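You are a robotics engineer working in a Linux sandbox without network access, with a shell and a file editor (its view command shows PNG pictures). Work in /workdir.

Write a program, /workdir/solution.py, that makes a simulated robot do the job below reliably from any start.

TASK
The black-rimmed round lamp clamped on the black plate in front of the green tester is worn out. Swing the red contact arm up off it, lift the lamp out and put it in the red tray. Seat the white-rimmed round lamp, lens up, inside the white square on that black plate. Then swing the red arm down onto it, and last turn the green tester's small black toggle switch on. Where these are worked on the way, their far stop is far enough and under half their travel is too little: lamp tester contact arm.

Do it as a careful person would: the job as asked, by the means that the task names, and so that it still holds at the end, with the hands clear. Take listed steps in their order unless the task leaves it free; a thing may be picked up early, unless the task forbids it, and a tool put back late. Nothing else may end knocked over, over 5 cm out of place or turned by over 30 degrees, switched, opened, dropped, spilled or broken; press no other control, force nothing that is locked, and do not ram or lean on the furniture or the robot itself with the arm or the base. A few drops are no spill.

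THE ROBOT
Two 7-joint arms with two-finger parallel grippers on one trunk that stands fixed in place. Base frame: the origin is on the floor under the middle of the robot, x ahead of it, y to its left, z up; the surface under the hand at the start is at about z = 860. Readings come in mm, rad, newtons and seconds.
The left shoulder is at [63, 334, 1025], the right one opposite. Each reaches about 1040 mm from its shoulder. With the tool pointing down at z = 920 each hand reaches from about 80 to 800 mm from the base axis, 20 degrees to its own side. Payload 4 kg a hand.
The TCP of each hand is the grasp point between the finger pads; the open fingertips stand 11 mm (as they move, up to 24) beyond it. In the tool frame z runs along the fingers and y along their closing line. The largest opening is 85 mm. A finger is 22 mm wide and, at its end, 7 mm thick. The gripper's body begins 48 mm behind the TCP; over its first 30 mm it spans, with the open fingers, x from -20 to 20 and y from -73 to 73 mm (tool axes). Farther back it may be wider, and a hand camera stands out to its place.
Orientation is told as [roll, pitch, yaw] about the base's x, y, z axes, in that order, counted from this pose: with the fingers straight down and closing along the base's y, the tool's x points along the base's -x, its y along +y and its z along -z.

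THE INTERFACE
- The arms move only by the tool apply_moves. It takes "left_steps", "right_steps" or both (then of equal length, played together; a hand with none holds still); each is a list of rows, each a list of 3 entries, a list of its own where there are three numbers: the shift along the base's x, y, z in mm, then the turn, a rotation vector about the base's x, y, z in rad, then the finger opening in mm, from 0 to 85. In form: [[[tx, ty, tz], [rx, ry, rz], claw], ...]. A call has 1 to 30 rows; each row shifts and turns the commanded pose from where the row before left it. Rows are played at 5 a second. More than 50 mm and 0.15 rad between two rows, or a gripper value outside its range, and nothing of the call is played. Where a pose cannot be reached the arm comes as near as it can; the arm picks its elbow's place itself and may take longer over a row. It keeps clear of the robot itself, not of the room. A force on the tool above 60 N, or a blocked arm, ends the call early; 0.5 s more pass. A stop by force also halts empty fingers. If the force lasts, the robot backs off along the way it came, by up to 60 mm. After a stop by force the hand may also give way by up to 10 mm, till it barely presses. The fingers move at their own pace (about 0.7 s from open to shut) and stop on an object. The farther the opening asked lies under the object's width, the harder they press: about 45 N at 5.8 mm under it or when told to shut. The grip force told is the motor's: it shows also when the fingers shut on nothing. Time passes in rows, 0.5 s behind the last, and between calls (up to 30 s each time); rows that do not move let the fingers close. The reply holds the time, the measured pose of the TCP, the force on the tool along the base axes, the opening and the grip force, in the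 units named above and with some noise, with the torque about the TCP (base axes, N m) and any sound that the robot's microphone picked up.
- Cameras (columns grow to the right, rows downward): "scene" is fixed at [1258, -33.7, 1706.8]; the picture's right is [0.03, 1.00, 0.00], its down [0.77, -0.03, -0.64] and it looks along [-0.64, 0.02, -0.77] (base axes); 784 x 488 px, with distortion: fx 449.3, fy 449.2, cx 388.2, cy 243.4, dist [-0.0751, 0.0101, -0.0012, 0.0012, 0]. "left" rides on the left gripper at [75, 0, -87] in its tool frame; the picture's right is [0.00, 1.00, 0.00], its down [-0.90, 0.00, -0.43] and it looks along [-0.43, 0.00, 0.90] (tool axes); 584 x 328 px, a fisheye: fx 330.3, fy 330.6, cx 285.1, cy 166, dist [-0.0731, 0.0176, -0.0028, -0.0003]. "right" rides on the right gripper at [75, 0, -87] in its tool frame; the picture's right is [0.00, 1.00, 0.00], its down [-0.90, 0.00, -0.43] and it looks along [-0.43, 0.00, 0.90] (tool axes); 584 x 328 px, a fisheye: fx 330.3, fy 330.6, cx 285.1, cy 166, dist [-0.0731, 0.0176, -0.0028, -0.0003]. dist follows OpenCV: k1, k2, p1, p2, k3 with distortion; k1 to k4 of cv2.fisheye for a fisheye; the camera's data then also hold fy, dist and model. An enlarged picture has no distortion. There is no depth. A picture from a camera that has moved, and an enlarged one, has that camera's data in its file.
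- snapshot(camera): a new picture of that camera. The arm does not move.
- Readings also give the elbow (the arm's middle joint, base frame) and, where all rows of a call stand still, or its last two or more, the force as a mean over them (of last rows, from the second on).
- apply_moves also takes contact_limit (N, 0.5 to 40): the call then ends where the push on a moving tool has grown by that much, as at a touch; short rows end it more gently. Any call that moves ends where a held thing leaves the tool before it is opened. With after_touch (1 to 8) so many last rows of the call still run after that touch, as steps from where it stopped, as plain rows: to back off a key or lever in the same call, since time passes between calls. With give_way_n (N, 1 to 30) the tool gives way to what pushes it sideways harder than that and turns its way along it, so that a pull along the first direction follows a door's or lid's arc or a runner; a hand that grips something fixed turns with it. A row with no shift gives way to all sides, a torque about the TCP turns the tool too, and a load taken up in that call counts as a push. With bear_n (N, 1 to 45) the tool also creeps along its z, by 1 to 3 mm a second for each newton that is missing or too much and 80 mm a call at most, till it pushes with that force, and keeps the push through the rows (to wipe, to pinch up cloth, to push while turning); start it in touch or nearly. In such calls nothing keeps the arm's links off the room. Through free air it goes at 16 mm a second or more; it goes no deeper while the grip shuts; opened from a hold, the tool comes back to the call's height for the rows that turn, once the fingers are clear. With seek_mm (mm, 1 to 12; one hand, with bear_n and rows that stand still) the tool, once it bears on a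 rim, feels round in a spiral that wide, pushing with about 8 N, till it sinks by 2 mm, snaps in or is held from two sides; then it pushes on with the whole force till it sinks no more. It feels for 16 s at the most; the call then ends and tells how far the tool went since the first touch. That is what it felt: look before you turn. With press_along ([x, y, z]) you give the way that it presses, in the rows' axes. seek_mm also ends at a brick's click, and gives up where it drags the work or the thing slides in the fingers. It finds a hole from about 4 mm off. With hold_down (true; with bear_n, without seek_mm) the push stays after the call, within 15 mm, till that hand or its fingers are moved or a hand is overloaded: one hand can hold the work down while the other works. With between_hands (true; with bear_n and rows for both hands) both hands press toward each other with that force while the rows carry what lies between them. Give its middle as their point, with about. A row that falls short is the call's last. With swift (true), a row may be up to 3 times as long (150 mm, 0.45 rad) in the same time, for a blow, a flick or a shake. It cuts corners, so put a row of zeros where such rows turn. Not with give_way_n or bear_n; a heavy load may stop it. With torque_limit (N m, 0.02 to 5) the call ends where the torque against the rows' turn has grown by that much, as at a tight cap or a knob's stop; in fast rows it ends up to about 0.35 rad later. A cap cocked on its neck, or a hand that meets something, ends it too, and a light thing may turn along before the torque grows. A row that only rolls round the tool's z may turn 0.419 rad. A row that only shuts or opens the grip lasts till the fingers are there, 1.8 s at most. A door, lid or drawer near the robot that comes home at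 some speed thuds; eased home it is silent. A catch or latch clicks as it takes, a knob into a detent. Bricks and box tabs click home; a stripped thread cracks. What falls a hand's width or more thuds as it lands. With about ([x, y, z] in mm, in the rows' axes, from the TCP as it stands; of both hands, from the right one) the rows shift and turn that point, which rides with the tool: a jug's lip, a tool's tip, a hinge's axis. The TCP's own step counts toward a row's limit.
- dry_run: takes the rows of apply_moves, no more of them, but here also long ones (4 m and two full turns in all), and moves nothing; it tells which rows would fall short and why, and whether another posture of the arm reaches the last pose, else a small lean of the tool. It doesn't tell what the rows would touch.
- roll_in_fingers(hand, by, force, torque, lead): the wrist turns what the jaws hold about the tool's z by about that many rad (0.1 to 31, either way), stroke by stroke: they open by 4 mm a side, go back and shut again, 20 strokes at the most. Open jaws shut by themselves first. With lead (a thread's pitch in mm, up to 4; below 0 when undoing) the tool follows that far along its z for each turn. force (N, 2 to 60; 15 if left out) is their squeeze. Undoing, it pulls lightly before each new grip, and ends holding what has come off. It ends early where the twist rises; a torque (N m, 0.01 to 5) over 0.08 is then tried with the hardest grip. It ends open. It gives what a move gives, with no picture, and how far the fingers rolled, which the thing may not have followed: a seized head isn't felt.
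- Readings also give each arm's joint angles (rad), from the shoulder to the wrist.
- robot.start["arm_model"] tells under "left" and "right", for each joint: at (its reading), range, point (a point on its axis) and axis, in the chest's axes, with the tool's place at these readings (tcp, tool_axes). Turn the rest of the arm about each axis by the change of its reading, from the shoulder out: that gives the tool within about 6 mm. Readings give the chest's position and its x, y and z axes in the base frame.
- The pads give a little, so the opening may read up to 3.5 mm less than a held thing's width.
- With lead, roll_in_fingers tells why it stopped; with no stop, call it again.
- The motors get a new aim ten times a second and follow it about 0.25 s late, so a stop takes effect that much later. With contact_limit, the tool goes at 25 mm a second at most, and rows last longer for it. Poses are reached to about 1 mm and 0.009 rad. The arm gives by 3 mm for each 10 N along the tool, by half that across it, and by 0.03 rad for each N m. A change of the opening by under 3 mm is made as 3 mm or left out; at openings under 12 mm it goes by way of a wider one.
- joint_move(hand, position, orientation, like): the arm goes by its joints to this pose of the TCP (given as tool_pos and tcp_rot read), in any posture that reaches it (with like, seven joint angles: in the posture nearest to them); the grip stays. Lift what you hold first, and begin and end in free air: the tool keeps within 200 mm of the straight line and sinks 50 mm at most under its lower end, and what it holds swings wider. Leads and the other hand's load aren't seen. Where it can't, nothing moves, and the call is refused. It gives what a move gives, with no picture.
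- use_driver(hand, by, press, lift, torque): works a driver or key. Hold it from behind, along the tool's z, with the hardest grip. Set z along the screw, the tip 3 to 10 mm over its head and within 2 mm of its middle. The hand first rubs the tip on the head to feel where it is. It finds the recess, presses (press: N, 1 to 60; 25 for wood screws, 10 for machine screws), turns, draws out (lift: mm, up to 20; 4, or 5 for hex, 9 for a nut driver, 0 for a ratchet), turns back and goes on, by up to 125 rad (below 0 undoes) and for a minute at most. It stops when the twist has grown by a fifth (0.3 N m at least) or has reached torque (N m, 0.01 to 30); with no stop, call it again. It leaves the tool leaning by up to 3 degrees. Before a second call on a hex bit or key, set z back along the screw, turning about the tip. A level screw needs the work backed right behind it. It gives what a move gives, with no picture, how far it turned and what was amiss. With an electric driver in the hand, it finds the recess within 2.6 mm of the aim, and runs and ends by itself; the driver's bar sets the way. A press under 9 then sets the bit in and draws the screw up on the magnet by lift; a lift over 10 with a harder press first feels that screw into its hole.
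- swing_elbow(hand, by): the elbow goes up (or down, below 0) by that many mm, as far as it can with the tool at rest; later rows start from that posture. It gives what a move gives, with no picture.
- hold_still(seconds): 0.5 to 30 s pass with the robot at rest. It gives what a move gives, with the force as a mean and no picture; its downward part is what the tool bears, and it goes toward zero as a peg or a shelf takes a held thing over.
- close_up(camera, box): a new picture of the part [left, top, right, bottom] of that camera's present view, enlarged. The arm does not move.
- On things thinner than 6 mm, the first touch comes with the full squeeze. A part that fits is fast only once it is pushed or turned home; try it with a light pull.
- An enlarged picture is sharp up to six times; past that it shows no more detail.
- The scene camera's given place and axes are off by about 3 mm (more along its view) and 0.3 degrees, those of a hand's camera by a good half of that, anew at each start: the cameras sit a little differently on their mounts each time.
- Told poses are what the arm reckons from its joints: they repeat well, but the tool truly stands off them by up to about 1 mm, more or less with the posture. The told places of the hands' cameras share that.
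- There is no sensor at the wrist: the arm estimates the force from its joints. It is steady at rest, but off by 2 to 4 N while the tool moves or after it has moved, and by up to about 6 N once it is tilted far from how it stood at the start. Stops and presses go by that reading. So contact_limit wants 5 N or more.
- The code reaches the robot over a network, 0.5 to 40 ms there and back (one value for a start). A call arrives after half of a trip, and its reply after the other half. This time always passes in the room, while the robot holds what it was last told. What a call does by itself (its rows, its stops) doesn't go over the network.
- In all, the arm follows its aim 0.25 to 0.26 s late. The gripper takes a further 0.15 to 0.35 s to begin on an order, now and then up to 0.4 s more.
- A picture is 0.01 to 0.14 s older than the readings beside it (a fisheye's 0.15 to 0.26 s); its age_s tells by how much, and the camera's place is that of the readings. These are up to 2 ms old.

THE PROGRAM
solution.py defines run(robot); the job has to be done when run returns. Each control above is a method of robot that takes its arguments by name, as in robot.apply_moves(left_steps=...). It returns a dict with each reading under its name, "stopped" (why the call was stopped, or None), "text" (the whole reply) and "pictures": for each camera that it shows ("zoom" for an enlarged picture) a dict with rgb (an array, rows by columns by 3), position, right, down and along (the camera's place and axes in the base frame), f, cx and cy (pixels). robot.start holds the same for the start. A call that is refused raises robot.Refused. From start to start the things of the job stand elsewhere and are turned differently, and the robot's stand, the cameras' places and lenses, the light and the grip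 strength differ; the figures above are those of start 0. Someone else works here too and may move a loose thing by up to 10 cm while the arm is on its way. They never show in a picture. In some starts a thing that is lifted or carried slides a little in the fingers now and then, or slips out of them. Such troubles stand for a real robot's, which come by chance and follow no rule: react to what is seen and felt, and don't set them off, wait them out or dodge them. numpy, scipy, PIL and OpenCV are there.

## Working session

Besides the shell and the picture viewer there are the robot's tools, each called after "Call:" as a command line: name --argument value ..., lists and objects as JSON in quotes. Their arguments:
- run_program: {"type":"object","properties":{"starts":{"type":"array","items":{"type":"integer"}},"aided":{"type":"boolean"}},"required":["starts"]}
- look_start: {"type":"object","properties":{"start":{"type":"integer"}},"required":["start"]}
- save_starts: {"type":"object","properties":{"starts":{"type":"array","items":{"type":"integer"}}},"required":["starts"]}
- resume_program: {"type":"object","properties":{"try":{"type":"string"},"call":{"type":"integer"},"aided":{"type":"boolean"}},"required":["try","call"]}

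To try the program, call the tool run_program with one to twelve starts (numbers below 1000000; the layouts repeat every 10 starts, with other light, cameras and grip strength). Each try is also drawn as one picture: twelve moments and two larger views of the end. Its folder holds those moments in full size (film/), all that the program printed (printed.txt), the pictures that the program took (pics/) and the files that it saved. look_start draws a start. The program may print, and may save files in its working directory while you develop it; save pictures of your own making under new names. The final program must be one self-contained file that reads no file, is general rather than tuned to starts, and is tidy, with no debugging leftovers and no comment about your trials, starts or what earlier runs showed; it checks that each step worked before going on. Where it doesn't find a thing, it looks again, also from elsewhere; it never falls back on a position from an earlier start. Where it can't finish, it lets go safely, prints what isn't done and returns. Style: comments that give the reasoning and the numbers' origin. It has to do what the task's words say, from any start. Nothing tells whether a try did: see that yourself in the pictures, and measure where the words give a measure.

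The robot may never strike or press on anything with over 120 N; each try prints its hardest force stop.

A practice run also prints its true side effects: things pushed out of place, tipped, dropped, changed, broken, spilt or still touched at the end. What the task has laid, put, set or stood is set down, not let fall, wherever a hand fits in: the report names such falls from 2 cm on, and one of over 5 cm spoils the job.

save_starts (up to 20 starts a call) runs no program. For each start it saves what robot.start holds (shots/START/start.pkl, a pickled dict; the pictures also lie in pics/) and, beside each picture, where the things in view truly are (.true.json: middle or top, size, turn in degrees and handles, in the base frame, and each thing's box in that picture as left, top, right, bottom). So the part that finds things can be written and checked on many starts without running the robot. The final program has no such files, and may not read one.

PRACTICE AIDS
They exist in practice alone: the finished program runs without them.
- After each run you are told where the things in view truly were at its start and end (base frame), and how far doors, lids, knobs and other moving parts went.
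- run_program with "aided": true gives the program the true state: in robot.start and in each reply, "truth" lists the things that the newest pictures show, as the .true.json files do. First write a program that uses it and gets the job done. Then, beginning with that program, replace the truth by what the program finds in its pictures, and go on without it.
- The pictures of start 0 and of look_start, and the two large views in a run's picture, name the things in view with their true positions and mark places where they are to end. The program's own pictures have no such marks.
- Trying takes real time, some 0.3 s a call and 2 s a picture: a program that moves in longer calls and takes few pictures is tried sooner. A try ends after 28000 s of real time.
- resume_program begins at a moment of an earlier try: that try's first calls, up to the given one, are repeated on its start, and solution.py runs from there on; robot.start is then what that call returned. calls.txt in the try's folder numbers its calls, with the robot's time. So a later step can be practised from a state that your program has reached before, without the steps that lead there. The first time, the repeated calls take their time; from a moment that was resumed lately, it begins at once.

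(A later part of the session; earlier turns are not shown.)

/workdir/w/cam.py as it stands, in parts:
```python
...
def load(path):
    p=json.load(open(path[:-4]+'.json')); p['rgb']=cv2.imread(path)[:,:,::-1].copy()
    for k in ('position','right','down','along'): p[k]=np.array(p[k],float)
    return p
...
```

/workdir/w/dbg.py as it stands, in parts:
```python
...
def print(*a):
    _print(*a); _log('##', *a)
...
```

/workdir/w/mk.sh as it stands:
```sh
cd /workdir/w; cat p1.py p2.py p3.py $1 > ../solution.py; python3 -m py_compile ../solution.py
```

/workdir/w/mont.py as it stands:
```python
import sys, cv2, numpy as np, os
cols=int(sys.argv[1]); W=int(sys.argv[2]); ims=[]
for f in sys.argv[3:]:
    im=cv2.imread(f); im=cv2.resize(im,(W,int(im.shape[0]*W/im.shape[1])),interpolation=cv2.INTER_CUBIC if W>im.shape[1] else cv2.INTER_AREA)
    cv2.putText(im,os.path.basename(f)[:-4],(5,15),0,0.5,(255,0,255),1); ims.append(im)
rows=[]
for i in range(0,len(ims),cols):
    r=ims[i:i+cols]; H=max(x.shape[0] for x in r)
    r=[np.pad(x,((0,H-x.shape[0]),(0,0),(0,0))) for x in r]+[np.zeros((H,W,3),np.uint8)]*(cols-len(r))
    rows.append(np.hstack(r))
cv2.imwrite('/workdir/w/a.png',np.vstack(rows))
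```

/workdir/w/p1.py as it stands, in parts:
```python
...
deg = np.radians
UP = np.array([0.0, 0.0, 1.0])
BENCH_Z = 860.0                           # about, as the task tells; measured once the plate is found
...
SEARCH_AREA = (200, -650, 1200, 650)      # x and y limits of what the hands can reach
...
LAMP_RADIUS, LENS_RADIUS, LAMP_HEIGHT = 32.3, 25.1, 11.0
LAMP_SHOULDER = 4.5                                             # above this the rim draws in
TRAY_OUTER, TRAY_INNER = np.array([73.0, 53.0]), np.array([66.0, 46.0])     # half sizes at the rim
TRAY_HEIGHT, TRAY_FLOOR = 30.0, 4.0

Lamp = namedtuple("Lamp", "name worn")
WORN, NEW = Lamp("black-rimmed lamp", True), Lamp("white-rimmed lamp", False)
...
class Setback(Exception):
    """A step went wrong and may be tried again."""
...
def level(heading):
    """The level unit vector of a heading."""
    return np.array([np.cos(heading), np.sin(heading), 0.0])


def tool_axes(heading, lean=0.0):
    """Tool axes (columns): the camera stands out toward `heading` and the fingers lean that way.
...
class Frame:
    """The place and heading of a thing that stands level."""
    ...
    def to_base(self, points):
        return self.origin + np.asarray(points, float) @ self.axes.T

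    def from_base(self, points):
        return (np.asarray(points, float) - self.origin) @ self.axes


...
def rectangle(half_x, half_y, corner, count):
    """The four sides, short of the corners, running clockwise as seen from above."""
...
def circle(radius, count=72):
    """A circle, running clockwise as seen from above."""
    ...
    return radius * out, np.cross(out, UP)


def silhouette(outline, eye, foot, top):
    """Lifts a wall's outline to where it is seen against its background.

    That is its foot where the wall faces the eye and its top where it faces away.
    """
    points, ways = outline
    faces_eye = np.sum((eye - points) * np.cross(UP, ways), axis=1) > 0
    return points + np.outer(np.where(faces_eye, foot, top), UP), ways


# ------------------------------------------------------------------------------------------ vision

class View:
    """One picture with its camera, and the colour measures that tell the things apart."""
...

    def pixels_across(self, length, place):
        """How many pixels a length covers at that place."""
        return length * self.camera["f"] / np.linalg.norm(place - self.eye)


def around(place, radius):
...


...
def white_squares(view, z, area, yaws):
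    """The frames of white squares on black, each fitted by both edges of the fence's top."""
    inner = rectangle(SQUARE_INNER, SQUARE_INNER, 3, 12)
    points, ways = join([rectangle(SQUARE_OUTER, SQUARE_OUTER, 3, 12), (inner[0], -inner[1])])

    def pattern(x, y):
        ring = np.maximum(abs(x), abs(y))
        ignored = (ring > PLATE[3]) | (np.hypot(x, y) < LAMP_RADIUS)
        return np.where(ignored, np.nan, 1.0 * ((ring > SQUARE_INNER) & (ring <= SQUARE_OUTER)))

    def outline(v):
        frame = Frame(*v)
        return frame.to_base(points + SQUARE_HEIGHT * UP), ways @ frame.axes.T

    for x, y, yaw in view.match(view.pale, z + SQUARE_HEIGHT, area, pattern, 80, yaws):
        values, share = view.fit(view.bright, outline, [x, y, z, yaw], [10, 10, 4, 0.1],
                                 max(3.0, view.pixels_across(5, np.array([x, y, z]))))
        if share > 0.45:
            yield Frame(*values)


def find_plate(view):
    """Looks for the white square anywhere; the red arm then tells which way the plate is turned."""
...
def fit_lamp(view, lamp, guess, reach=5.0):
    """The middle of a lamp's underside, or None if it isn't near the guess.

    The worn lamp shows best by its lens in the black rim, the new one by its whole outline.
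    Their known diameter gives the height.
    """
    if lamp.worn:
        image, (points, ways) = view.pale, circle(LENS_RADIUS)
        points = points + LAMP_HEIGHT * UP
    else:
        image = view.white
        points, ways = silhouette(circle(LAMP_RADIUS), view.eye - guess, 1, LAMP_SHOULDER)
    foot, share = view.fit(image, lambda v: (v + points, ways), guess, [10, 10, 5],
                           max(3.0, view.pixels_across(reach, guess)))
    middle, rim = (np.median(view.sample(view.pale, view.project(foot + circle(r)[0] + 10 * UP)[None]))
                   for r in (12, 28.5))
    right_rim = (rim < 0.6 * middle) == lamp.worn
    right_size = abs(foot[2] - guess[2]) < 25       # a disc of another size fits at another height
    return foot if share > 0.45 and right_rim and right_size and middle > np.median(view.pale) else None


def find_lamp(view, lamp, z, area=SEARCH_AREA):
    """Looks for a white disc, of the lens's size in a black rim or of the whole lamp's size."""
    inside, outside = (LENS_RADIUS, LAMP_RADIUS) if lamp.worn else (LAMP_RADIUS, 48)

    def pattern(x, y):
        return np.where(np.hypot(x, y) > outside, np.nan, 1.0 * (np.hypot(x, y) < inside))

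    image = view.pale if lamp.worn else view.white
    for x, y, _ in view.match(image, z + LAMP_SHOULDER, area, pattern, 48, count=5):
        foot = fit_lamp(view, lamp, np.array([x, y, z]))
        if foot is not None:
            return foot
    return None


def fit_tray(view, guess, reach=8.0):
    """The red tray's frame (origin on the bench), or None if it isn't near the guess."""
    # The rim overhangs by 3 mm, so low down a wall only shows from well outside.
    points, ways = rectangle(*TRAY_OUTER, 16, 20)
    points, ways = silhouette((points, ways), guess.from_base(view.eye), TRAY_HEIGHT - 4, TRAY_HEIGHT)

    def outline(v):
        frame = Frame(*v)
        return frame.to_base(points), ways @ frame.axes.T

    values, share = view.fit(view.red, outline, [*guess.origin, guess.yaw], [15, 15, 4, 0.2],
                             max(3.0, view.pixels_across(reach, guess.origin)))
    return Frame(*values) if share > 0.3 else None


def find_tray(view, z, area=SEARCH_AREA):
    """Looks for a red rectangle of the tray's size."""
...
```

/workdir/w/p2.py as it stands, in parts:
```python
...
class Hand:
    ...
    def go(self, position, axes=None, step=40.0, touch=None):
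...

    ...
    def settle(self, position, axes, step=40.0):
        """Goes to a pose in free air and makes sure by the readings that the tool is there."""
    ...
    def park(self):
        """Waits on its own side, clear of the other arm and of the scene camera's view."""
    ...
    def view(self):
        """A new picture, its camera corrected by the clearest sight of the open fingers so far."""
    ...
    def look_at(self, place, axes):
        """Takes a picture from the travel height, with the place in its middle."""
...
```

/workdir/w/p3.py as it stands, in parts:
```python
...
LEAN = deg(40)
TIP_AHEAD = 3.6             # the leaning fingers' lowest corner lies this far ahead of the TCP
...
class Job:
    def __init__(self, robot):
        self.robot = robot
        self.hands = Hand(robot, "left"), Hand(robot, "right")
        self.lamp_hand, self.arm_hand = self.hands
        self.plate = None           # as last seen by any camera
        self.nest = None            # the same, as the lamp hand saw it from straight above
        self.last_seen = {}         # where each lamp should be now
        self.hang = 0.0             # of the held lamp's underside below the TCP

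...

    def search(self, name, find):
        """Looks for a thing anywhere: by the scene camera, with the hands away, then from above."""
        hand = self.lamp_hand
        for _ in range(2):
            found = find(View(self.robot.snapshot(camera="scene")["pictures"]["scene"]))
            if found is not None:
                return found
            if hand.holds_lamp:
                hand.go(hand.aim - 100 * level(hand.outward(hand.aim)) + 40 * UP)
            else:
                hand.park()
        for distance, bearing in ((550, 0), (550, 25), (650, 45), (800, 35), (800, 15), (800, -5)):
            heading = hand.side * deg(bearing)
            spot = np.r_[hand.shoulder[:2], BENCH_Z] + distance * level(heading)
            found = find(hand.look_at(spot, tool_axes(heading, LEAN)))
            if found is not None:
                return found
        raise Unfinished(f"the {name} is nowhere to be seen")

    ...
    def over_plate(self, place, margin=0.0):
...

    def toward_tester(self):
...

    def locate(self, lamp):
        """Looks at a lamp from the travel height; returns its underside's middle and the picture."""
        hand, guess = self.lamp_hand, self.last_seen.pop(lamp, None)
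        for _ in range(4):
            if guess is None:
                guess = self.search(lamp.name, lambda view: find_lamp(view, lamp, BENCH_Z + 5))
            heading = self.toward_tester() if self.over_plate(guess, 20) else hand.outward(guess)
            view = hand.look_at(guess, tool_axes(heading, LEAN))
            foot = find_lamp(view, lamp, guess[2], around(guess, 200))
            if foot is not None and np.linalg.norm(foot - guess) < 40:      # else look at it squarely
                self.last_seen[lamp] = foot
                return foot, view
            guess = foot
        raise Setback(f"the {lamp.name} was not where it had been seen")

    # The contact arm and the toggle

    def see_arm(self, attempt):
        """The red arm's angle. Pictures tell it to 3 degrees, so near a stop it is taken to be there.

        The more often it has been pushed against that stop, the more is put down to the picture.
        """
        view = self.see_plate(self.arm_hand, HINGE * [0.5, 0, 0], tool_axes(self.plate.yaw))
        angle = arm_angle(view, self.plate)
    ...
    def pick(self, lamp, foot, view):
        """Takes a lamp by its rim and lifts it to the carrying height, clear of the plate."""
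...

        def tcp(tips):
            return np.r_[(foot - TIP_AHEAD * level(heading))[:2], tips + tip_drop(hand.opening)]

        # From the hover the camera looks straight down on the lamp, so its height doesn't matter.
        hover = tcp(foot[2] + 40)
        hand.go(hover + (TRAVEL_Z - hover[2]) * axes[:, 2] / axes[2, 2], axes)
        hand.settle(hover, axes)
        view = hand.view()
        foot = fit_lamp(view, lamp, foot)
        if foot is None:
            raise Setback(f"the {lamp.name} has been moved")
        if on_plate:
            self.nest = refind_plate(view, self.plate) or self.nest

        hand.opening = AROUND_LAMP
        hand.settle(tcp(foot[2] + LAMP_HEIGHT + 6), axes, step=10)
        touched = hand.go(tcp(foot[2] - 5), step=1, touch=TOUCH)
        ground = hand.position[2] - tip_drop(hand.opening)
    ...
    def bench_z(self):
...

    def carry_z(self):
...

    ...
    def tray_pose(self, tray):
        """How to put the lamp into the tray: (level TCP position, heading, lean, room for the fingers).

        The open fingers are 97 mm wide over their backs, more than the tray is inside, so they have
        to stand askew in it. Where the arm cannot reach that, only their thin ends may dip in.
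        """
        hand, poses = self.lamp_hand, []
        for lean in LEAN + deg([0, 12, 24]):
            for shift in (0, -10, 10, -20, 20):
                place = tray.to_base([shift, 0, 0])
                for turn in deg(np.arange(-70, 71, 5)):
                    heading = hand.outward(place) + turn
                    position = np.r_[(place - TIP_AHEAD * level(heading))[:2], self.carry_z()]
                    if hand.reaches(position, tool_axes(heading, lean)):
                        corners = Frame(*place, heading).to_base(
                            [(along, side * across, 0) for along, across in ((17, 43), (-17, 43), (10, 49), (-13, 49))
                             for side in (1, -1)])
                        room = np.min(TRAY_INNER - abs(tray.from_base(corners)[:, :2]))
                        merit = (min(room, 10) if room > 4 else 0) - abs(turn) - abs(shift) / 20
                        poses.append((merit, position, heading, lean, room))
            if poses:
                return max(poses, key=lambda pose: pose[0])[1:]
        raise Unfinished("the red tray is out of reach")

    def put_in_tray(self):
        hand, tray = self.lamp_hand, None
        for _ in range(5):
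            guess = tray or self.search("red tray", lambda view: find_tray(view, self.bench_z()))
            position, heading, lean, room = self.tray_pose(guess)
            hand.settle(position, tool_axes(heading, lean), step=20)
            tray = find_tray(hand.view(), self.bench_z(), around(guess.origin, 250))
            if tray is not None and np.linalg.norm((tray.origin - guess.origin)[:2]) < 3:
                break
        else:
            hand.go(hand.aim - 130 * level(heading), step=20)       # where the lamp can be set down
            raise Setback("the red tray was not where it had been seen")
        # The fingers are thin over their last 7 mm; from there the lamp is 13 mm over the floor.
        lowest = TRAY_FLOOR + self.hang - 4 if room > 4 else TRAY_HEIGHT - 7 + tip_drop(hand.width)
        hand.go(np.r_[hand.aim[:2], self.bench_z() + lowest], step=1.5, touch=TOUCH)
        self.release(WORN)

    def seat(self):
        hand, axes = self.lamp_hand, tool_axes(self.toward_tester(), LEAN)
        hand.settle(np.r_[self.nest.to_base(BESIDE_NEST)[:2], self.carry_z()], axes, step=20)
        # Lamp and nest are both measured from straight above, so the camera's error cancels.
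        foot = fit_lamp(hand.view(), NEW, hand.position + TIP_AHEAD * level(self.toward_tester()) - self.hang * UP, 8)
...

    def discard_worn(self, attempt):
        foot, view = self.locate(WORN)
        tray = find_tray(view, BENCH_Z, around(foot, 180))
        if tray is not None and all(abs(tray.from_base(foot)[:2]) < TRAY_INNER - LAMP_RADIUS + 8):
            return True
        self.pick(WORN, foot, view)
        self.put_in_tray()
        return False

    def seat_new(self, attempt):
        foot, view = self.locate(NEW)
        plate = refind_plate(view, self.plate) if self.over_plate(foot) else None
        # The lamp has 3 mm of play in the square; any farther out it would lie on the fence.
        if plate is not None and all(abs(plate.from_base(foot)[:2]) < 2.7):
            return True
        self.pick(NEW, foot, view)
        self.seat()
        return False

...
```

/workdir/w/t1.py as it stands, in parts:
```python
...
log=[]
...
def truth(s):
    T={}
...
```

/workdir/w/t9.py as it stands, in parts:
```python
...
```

View /workdir/w/a.png

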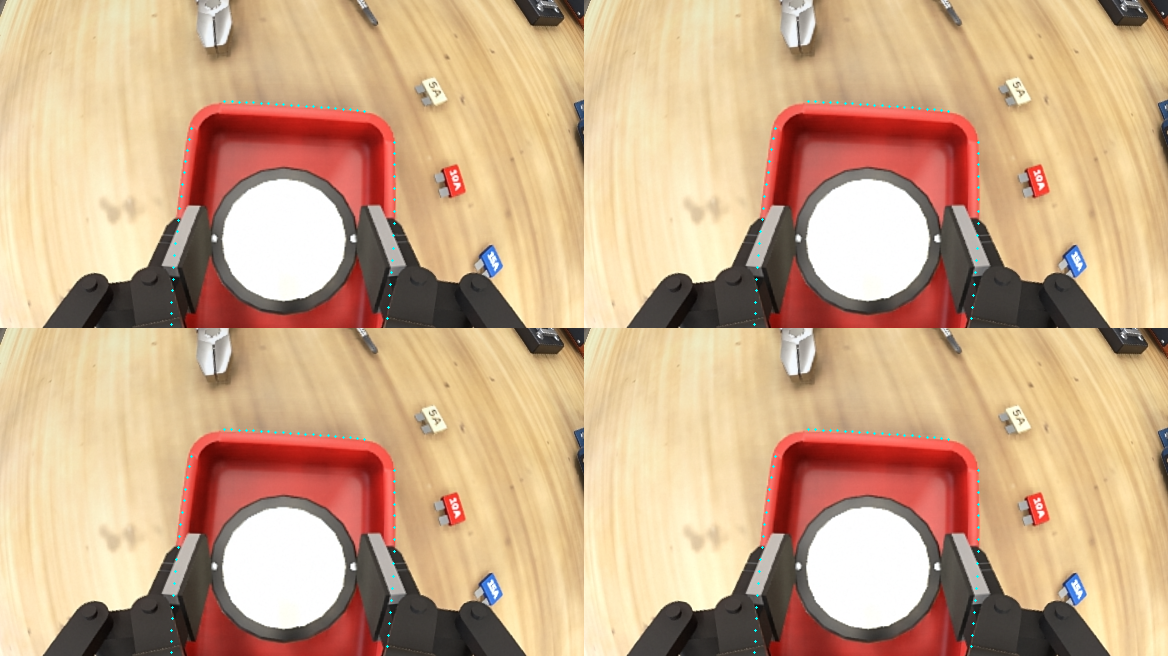

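```bash
cd /workdir; python3 - <<'E'
p=open('w/p1.py').read()
p=p.replace('''def fit_tray(view, guess, reach=8.0):
    """The red tray's frame (origin on the bench), or None if it isn't near the guess."""''','''def fit_tray(view, guess):
    """The red tray's frame (origin on the bench), or None if it isn't within 20 mm of the guess."""''')
p=p.replace('''[15, 15, 4, 0.2],
                             max(3.0, view.pixels_across(reach, guess.origin)))''','''[15, 15, 4, 0.2],
                             view.pixels_across(20, guess.origin))''')
p=p.replace('''    def pixels_across(self, length, place):
        """How many pixels a length covers at that place."""
        return length * self.camera["f"] / np.linalg.norm(place - self.eye)''','''    def pixels_across(self, length, place):
        """How many pixels a length covers at that place; no fewer than a blurred edge is wide."""
        return max(3.0, length * self.camera["f"] / np.linalg.norm(place - self.eye))''')
p=p.replace("max(3.0, view.pixels_across(5, np.array([x, y, z]))))","view.pixels_across(5, np.array([x, y, z])))")
p=p.replace('''guess, [10, 10, 5],
                           max(3.0, view.pixels_across(reach, guess)))''','''guess, [10, 10, 5], view.pixels_across(reach, guess))''')
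p=p.replace('''def find_lamp(view, lamp, z, area=SEARCH_AREA):
    """Looks for a white disc, of the lens's size in a black rim or of the whole lamp's size."""''','''def find_lamp(view, lamp, z, area=SEARCH_AREA, ruled_out=()):
    """Looks for a white disc, of the lens's size in a black rim or of the whole lamp's size."""''')
p=p.replace('''        if foot is not None:
            return foot
    return None


def fit_tray''','''        if foot is not None and all(np.linalg.norm(foot - place) > 25 for place in ruled_out):
            return foot
    return None


def fit_tray''')
open('w/p1.py','w').write(p)
p=open('w/p3.py').read()
p=p.replace('''            tray = find_tray(hand.view(), self.bench_z(), around(guess.origin, 250))
''','''            view = hand.view()
            tray = fit_tray(view, guess) or find_tray(view, self.bench_z(), around(guess.origin, 250))
''')
open('w/p3.py','w').write(p)
E
python3 w/t9.py 012_start10 012_start11 012_start6 012_start9 012_start12 012_start13 008_start0 010_start1 011_start6 011_start9;  python3 w/t1.py $(seq 0 19) | sed 's/.* T / /'; python3 w/mont.py 1 1400 runs/012_start9/pics/06[0-9]_scene.png; ls runs/012_start9/pics/*scene.png
```

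```text
012_start10/pics/058_left.png [ -0.8  -1.1 170.2] [-1.6  0.8  2.5] [0.37]
012_start10/pics/062_left.png [ -0.8  -1.2 170.1] [-1.7  0.8  2.7] [0.37]
012_start10/pics/066_left.png [ -0.8  -1.2 170.1] [-1.7  0.8  2.6] [0.37]
012_start10/pics/070_left.png [ -0.8  -1.2 170.1] [-1.8  0.8  2.7] [0.37]
012_start10/pics/074_left.png [ -0.8  -1.2 170.1] [-1.7  0.9  2.7] [0.37]
012_start11/pics/060_left.png [ -6.3   5.5 169.6] [ 0.7 -1.  -2.2] [0.5]
012_start11/pics/064_left.png [ -6.3   5.5 169.5] [ 0.6 -1.1 -2.1] [0.5]
012_start11/pics/068_left.png [-11.7   0.4 169.5] None [0.3, 0.1, 0.02]
012_start11/pics/072_left.png [ -6.4   5.2 169.5] [ 0.7 -1.2 -2.1] [0.5]
012_start11/pics/076_left.png [ -6.4   5.2 169.5] [ 0.7 -1.2 -2.1] [0.5]
012_start11/pics/109_left.png [ -6.5   6.3 167.5] [ 0.7 -0.7 -2. ] [0.49]
012_start11/pics/113_left.png [-11.1   1.3 167.5] [ 0.1 -0.4 -1.2] [0.32]
012_start6/pics/054_left.png [ -2.4   3.9 170.3] [1.3 0.5 1.9] [0.58]
012_start9/pics/055_left.png [ -0.5   2.3 170. ] [ 0.9 -1.1 -3. ] [0.5]
012_start12/pics/063_left.png [  4.5  -6.8 170.5] [-1.2  1.3 -1.4] [0.5]
012_start12/pics/066_left.png [ -0.7   2.4 170.1] [-1.4  1.1 -1.7] [0.58]
012_start13/pics/078_left.png [  3.2   0.3 170. ] [ 1.5 -0.8  2.1] [0.58]
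012_start13/pics/084_left.png [ -2.8   0.5 169.9] [ 1.5 -0.8  1.9] [0.58]
008_start0/pics/051_left.png [-69.4  17.2 166.2] None [0.29, 0.06, 0.2]
008_start0/pics/054_left.png [ -5.3   1.1 165.9] [0.5 2.  0.7] [0.42]
010_start1/pics/061_left.png [-78.   26.9 166.1] None [0.07, 0.07, 0.01]
010_start1/pics/064_left.png [-10.9   0.2 166.2] [ 0.2 -0.1  2.4] [0.5]
011_start6/pics/061_left.png [-57.7  46.  165.5] [0.9 1.  2.2] [0.71]
011_start6/pics/067_left.png [-63.5  44.3 166.2] [0.9 0.8 2.4] [0.71]
011_start6/pics/071_left.png [-63.5  44.3 166.1] [0.9 0.8 2.4] [0.71]
011_start6/pics/075_left.png [-63.5  44.3 166.1] [0.9 0.7 2.2] [0.71]
011_start9/pics/059_left.png [-68.9  26.5 165.9] [ 1.  -0.9 -2.6] [0.71]
011_start9/pics/065_left.png [-54.8  22.2 165.3] [ 0.9 -0.9 -2.6] [0.56]
011_start9/pics/069_left.png [-54.8  22.2 165.3] [ 0.9 -1.  -2.7] [0.56]
011_start9/pics/073_left.png [-54.9  22.1 165.3] [ 0.8 -1.  -2.7] [0.56]
 [ 0.4 -1.7  3.3  0.6] [1.0] 0.66 0.81 2.8
 [ 0.4  2.6  1.6 -0.1] [0.5] 0.73 0.74 2.8
 [  0.4 -16.1   0.2  -0.2] [0.5] 1.0 0.56 2.7
 [ 4.   4.   5.1 -0.4] [1.0] 0.81 0.81 2.7
 [ 7.1 -6.7  4.1  0. ] [1.0] 1.0 0.87 2.6
 [ 2.5  1.9  2.  -0.2] [1.0] 0.61 0.94 2.6
 [ 1.1  1.5  1.5 -0.1] [0.48] 0.87 0.81 2.6
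 [9.5 1.5 0.5 0.6] [0.5] 0.76 0.81 2.6
 [-0.9  1.2  2.7 -0.2] [1.0] 1.0 0.94 2.6
 [14.4 -1.1  0.4 -0.2] [0.5] 1.0 0.76 2.6
 [10.8 -4.2  1.5  0.8] [0.48] 1.0 0.81 2.6
 [4.9 4.2 4.3 0.4] [1.0] 0.61 0.87 2.5
 [  6.1 -20.5   0.4   0.4] [0.48] 0.75 0.87 2.6
 [ 5.6 -0.5  1.8 -0.4] [1.0] 0.81 0.81 2.6
 [ 1.5 -3.4  2.3  0.2] [0.5] 1.0 0.62 2.5
 [-2.1  1.2  2.7 -0.1] [1.0] 1.0 0.75 2.6
 [ 4.6  1.5  1.5 -0.7] [0.95] 0.73 0.74 2.5
 [-1.8 -6.   2.1  0.5] [1.0] 0.81 0.95 2.5
 [-5.1  3.1  1.5 -0. ] [1.0] 0.94 0.87 2.5
 [ 3.5 -3.4  2.1 -0.3] [0.5] 1.0 0.62 2.7
runs/012_start9/pics/000_scene.png
runs/012_start9/pics/007_scene.png
runs/012_start9/pics/049_scene.png
runs/012_start9/pics/067_scene.png
runs/012_start9/pics/073_scene.png
```

View /workdir/w/a.png

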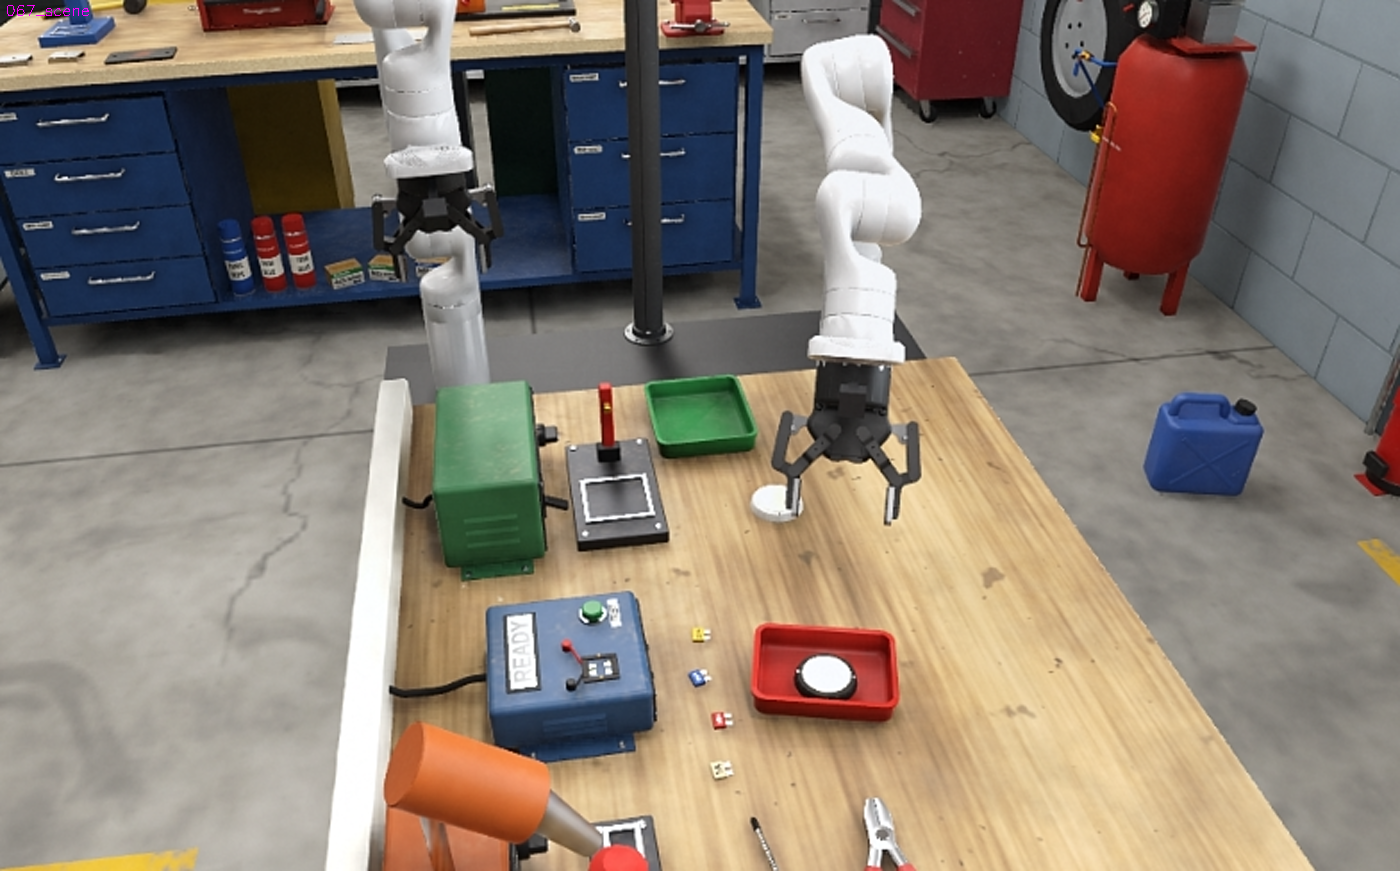

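```bash
cd /workdir; python3 - <<'E'
p=open('w/p1.py').read()
old=p[p.index("def silhouette("):p.index("# ------------------------------------------------------------------------------------------ vision")]
p=p.replace(old,'''def silhouette(outline, eye, profile):
    """Moves each point of a wall's outline to where the wall is seen against its background.

    That is the corner (inset, height) of its profile that seems to lie farthest out.
    """
    points, ways = outline
    outward = np.cross(UP, ways)
    slope = np.sum((eye - points) * outward, axis=1, keepdims=True) / eye[2]
    inset, height = np.array(profile)[np.argmin(np.hstack([i + slope * h for i, h in profile]), axis=1)].T
    return points - inset[:, None] * outward + np.outer(height, UP), ways


''')
p=p.replace("silhouette(circle(LAMP_RADIUS), view.eye - guess, 1, LAMP_SHOULDER)","silhouette(circle(LAMP_RADIUS), view.eye - guess, [(0, 1), (0, LAMP_SHOULDER)])")
old=p[p.index("    # The rim overhangs by 3 mm"):p.index("    def outline(v):\n        frame = Frame(*v)\n        return frame.to_base(points), ways")]
p=p.replace(old,'''    points, ways = silhouette(rectangle(*TRAY_OUTER, 16, 20), guess.from_base(view.eye), TRAY_PROFILE)

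''')
p=p.replace("TRAY_HEIGHT, TRAY_FLOOR = 30.0, 4.0\n","TRAY_HEIGHT, TRAY_FLOOR = 30.0, 4.0\nTRAY_PROFILE = (3.0, 0.0), (0.0, 26.0), (0.0, TRAY_HEIGHT)      # inset and height: foot and rim\n")
open('w/p1.py','w').write(p)
E
cat > w/t10.py <<'E'
from t3 import *
V=[]
for s in range(20):
    d=pickle.load(open(f'/workdir/shots/{s}/start.pkl','rb')); T=truth(s)
    v=S.View(d['pictures']['scene']); p=S.find_plate(v); off=p.origin-T['lamp tester nest']['top']; off[2]=0
    V.append((v,T['reject tray'],off))
for inset in (3,5,7,9,12):
    S.TRAY_PROFILE=((inset,0.),(0.,26.),(0.,30.)); log.clear(); E=[]
    for v,T,off in V:
        c=np.array(T['centre'])-[0,0,15]; y=S.fit_tray(v,S.Frame(*(c+off),S.deg(T['yaw']))); E.append(y.origin-c-off)
    print(inset,np.mean(E,0),np.std(E,0),log)
E
python3 w/t10.py
```

```text
3 [-2.   0.8 -0.3] [2.3 2.1 2.1] [0.5, 0.5, 0.5, 1.0, 1.0, 1.0, 1.0, 0.5, 1.0, 0.5, 1.0, 0.5, 1.0, 1.0, 1.0, 1.0, 0.5, 1.0, 1.0, 0.5]
5 [-0.3  0.4  0.7] [1.7 1.2 1.6] [1.0, 1.0, 1.0, 1.0, 1.0, 1.0, 1.0, 1.0, 1.0, 1.0, 1.0, 1.0, 1.0, 1.0, 1.0, 1.0, 0.5, 1.0, 1.0, 0.98]
7 [1.  0.1 1.7] [1.3 1.3 1. ] [1.0, 1.0, 1.0, 1.0, 1.0, 1.0, 1.0, 1.0, 1.0, 1.0, 1.0, 1.0, 1.0, 1.0, 1.0, 1.0, 0.95, 1.0, 1.0, 1.0]
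9 [ 2.  -0.   2.4] [1.5 1.8 1.1] [1.0, 1.0, 1.0, 1.0, 1.0, 1.0, 1.0, 1.0, 1.0, 1.0, 1.0, 1.0, 1.0, 1.0, 1.0, 1.0, 1.0, 1.0, 1.0, 1.0]
12 [ 2.7 -0.2  2.3] [2.2 2.1 1.4] [1.0, 0.55, 1.0, 1.0, 1.0, 1.0, 0.5, 0.8, 1.0, 1.0, 1.0, 1.0, 1.0, 1.0, 0.52, 1.0, 0.93, 1.0, 1.0, 1.0]
```

```bash
cd /workdir; python3 - <<'E'
p=open('w/p1.py').read()
p=p.replace("TRAY_PROFILE = (3.0, 0.0)","TRAY_PROFILE = (7.0, 0.0)")
p=p.replace("return Frame(*values) if share > 0.3 else None","return Frame(*values) if share > 0.25 else None")
open('w/p1.py','w').write(p)
p=open('w/p3.py').read()
old=p[p.index("    def search(self"):p.index("        for distance, bearing in")]
p=p.replace(old,'''    def search(self, name, find):
        """Looks for a thing anywhere: by the scene camera, then from above with the lamp hand."""
        hand = self.lamp_hand
        for _ in range(2):
            if not hand.holds_lamp:     # out of the way: the white arm hides things and may pass for a lamp
                hand.park()
            found = find(View(self.robot.snapshot(camera="scene")["pictures"]["scene"]))
            if found is not None:
                return found
            if hand.holds_lamp:
                raise Setback(f"the {name} is hidden")
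''')
old=p[p.index("    def locate(self"):p.index("    # The contact arm and the toggle")]
p=p.replace(old,'''    def locate(self, lamp):
        """Looks at a lamp from the travel height; returns its underside's middle and the picture."""
        hand, guess, ruled_out = self.lamp_hand, self.last_seen.pop(lamp, None), []
        for _ in range(5):
            if guess is None:
                guess = self.search(lamp.name, lambda view: find_lamp(view, lamp, BENCH_Z + 5, ruled_out=ruled_out))
            heading = self.toward_tester() if self.over_plate(guess, 20) else hand.outward(guess)
            view = hand.look_at(guess, tool_axes(heading, LEAN))
            foot = find_lamp(view, lamp, guess[2], around(guess, 200))
            if foot is None:
                ruled_out.append(guess)
            elif np.linalg.norm(foot - guess) < 40:     # else it is looked at squarely first
                self.last_seen[lamp] = foot
                return foot, view
            guess = foot
        raise Setback(f"the {lamp.name} was not where it had been seen")

''')
open('w/p3.py','w').write(p)
E
sed -n '/    def search/,/def see_plate/p' w/p3.py
```

```text
    def search(self, name, find):
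        """Looks for a thing anywhere: by the scene camera, then from above with the lamp hand."""
        hand = self.lamp_hand
        for _ in range(2):
            if not hand.holds_lamp:     # out of the way: the white arm hides things and may pass for a lamp
                hand.park()
            found = find(View(self.robot.snapshot(camera="scene")["pictures"]["scene"]))
            if found is not None:
                return found
            if hand.holds_lamp:
                raise Setback(f"the {name} is hidden")
        for distance, bearing in ((550, 0), (550, 25), (650, 45), (800, 35), (800, 15), (800, -5)):
            heading = hand.side * deg(bearing)
            spot = np.r_[hand.shoulder[:2], BENCH_Z] + distance * level(heading)
            found = find(hand.look_at(spot, tool_axes(heading, LEAN)))
            if found is not None:
                return found
        raise Unfinished(f"the {name} is nowhere to be seen")

    def see_plate(self, hand, point, axes):
```

```bash
cd /workdir; python3 - <<'E'
p=open('w/p3.py').read()
old=p[p.index("    def search(self"):p.index("        for distance, bearing in")]
p=p.replace(old,'''    def scene(self):
        return View(self.robot.snapshot(camera="scene")["pictures"]["scene"])

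    def search(self, name, find):
        """Looks for a thing anywhere: twice by the scene camera, then from above with the lamp hand."""
        hand = self.lamp_hand
        hand.park()     # the white arm hides things, and parts of it may pass for a lamp
        for _ in range(2):
            found = find(self.scene())
            if found is not None:
                return found
''')
old=p[p.index("    def put_in_tray(self):"):p.index("        # The fingers are thin over their last 7 mm")]
p=p.replace(old,'''    def put_in_tray(self):
        hand = self.lamp_hand
        for _ in range(4):
            guess = self.tray
            position, heading, lean, room = self.tray_pose(guess)
            # From 28 mm short of its middle the camera sees its far end, and most of its sides.
            hand.settle(np.r_[(guess.origin - 28 * level(heading))[:2], position[2]], tool_axes(heading, lean), 20)
            view = hand.view()
            self.tray = fit_tray(view, guess) or find_tray(view, self.bench_z(), around(guess.origin, 250))
            if self.tray is None:       # out of the scene camera's way, and clear of the tray
                hand.go(hand.aim - 110 * level(heading), step=20)
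                self.tray = find_tray(self.scene(), self.bench_z())
                if self.tray is None:
                    raise Setback("the red tray was not where it had been seen")
            elif np.linalg.norm(self.tray.origin - guess.origin) < 25:      # else it is looked at squarely first
                break
        else:
            raise Setback("the red tray could not be made out")
        position, heading, lean, room = self.tray_pose(self.tray)
        hand.settle(position, tool_axes(heading, lean), 20)
''')
p=p.replace('''                    position = np.r_[(place - TIP_AHEAD * level(heading))[:2], self.carry_z()]
''','''                    position = np.r_[(place - TIP_AHEAD * level(heading))[:2], z]
''')
p=p.replace('''        for lean in LEAN + deg([0, 12, 24]):
''','''        for lean in LEAN + deg([0, 12, 24]):        # leaning more reaches farther, but tips the lamp
            z = self.carry_z() + LAMP_RADIUS * np.sin(lean - LEAN)
''')
old=p[p.index("    def discard_worn(self"):p.index("    def seat_new(")]
p=p.replace(old,'''    def discard_worn(self, attempt):
        self.tray = self.tray or self.search("red tray", lambda view: find_tray(view, BENCH_Z))
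        foot, view = self.locate(WORN)
        tray = find_tray(view, BENCH_Z, around(foot, 180))
        if tray is not None and all(abs(tray.from_base(foot)[:2]) < TRAY_INNER - LAMP_RADIUS + 8):
            return True
        self.pick(WORN, foot, view)
        self.put_in_tray()
        return False

''')
p=p.replace('''        self.last_seen = {}  ''','''        self.tray = None
        self.last_seen = {}  ''')
open('w/p3.py','w').write(p)
E
sh w/mk.sh dbg.py; python3 w/t1.py $(seq 0 19) | sed 's/.* T / /' | cut -c1-34 | paste - - - -
```

```text
 [-1.3 -1.1  1.5  0.6] [1.0] 0.66 	 [-8.7  4.3  1.4 -0. ] [1.0] 0.73 	 [ 0.  -4.6  1.3 -0.1] [1.0] 1.0 0	 [ 2.1  2.6  3.8 -0.5] [1.0] 0.81 
 [ 7.6 -5.5  4.1  0.2] [1.0] 1.0 0	 [ 2.5  1.9  2.  -0.2] [1.0] 0.61 	 [-4.7 -1.   2.  -0.3] [1.0] 0.87 	 [-1.1 -1.3  0.3  0.5] [1.0] 0.76 
 [-1.9  0.9  2.8 -0. ] [1.0] 1.0 0	 [ 0.9  2.4  1.4 -0.2] [1.0] 1.0 0	 [ 2.1 -1.5  0.2  0.8] [1.0] 1.0 0	 [1.  4.  0.6 0.3] [1.0] 0.61 0.87
 [ 5.6 -8.2  0.8  0.5] [1.0] 0.75 	 [ 5.6 -0.5  1.8 -0.4] [1.0] 0.81 	 [ 0.1 -6.8  2.4  0.1] [1.0] 1.0 0	 [-2.1  1.2  2.7 -0.1] [1.0] 1.0 0
 [ 4.2  2.5  2.4 -0.9] [0.98] 0.73	 [-1.8 -6.   2.1  0.5] [1.0] 0.81 	 [-5.1  3.1  1.5 -0. ] [1.0] 0.94 	 [-5.6 -0.8  2.7 -0.2] [1.0] 1.0 0
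```

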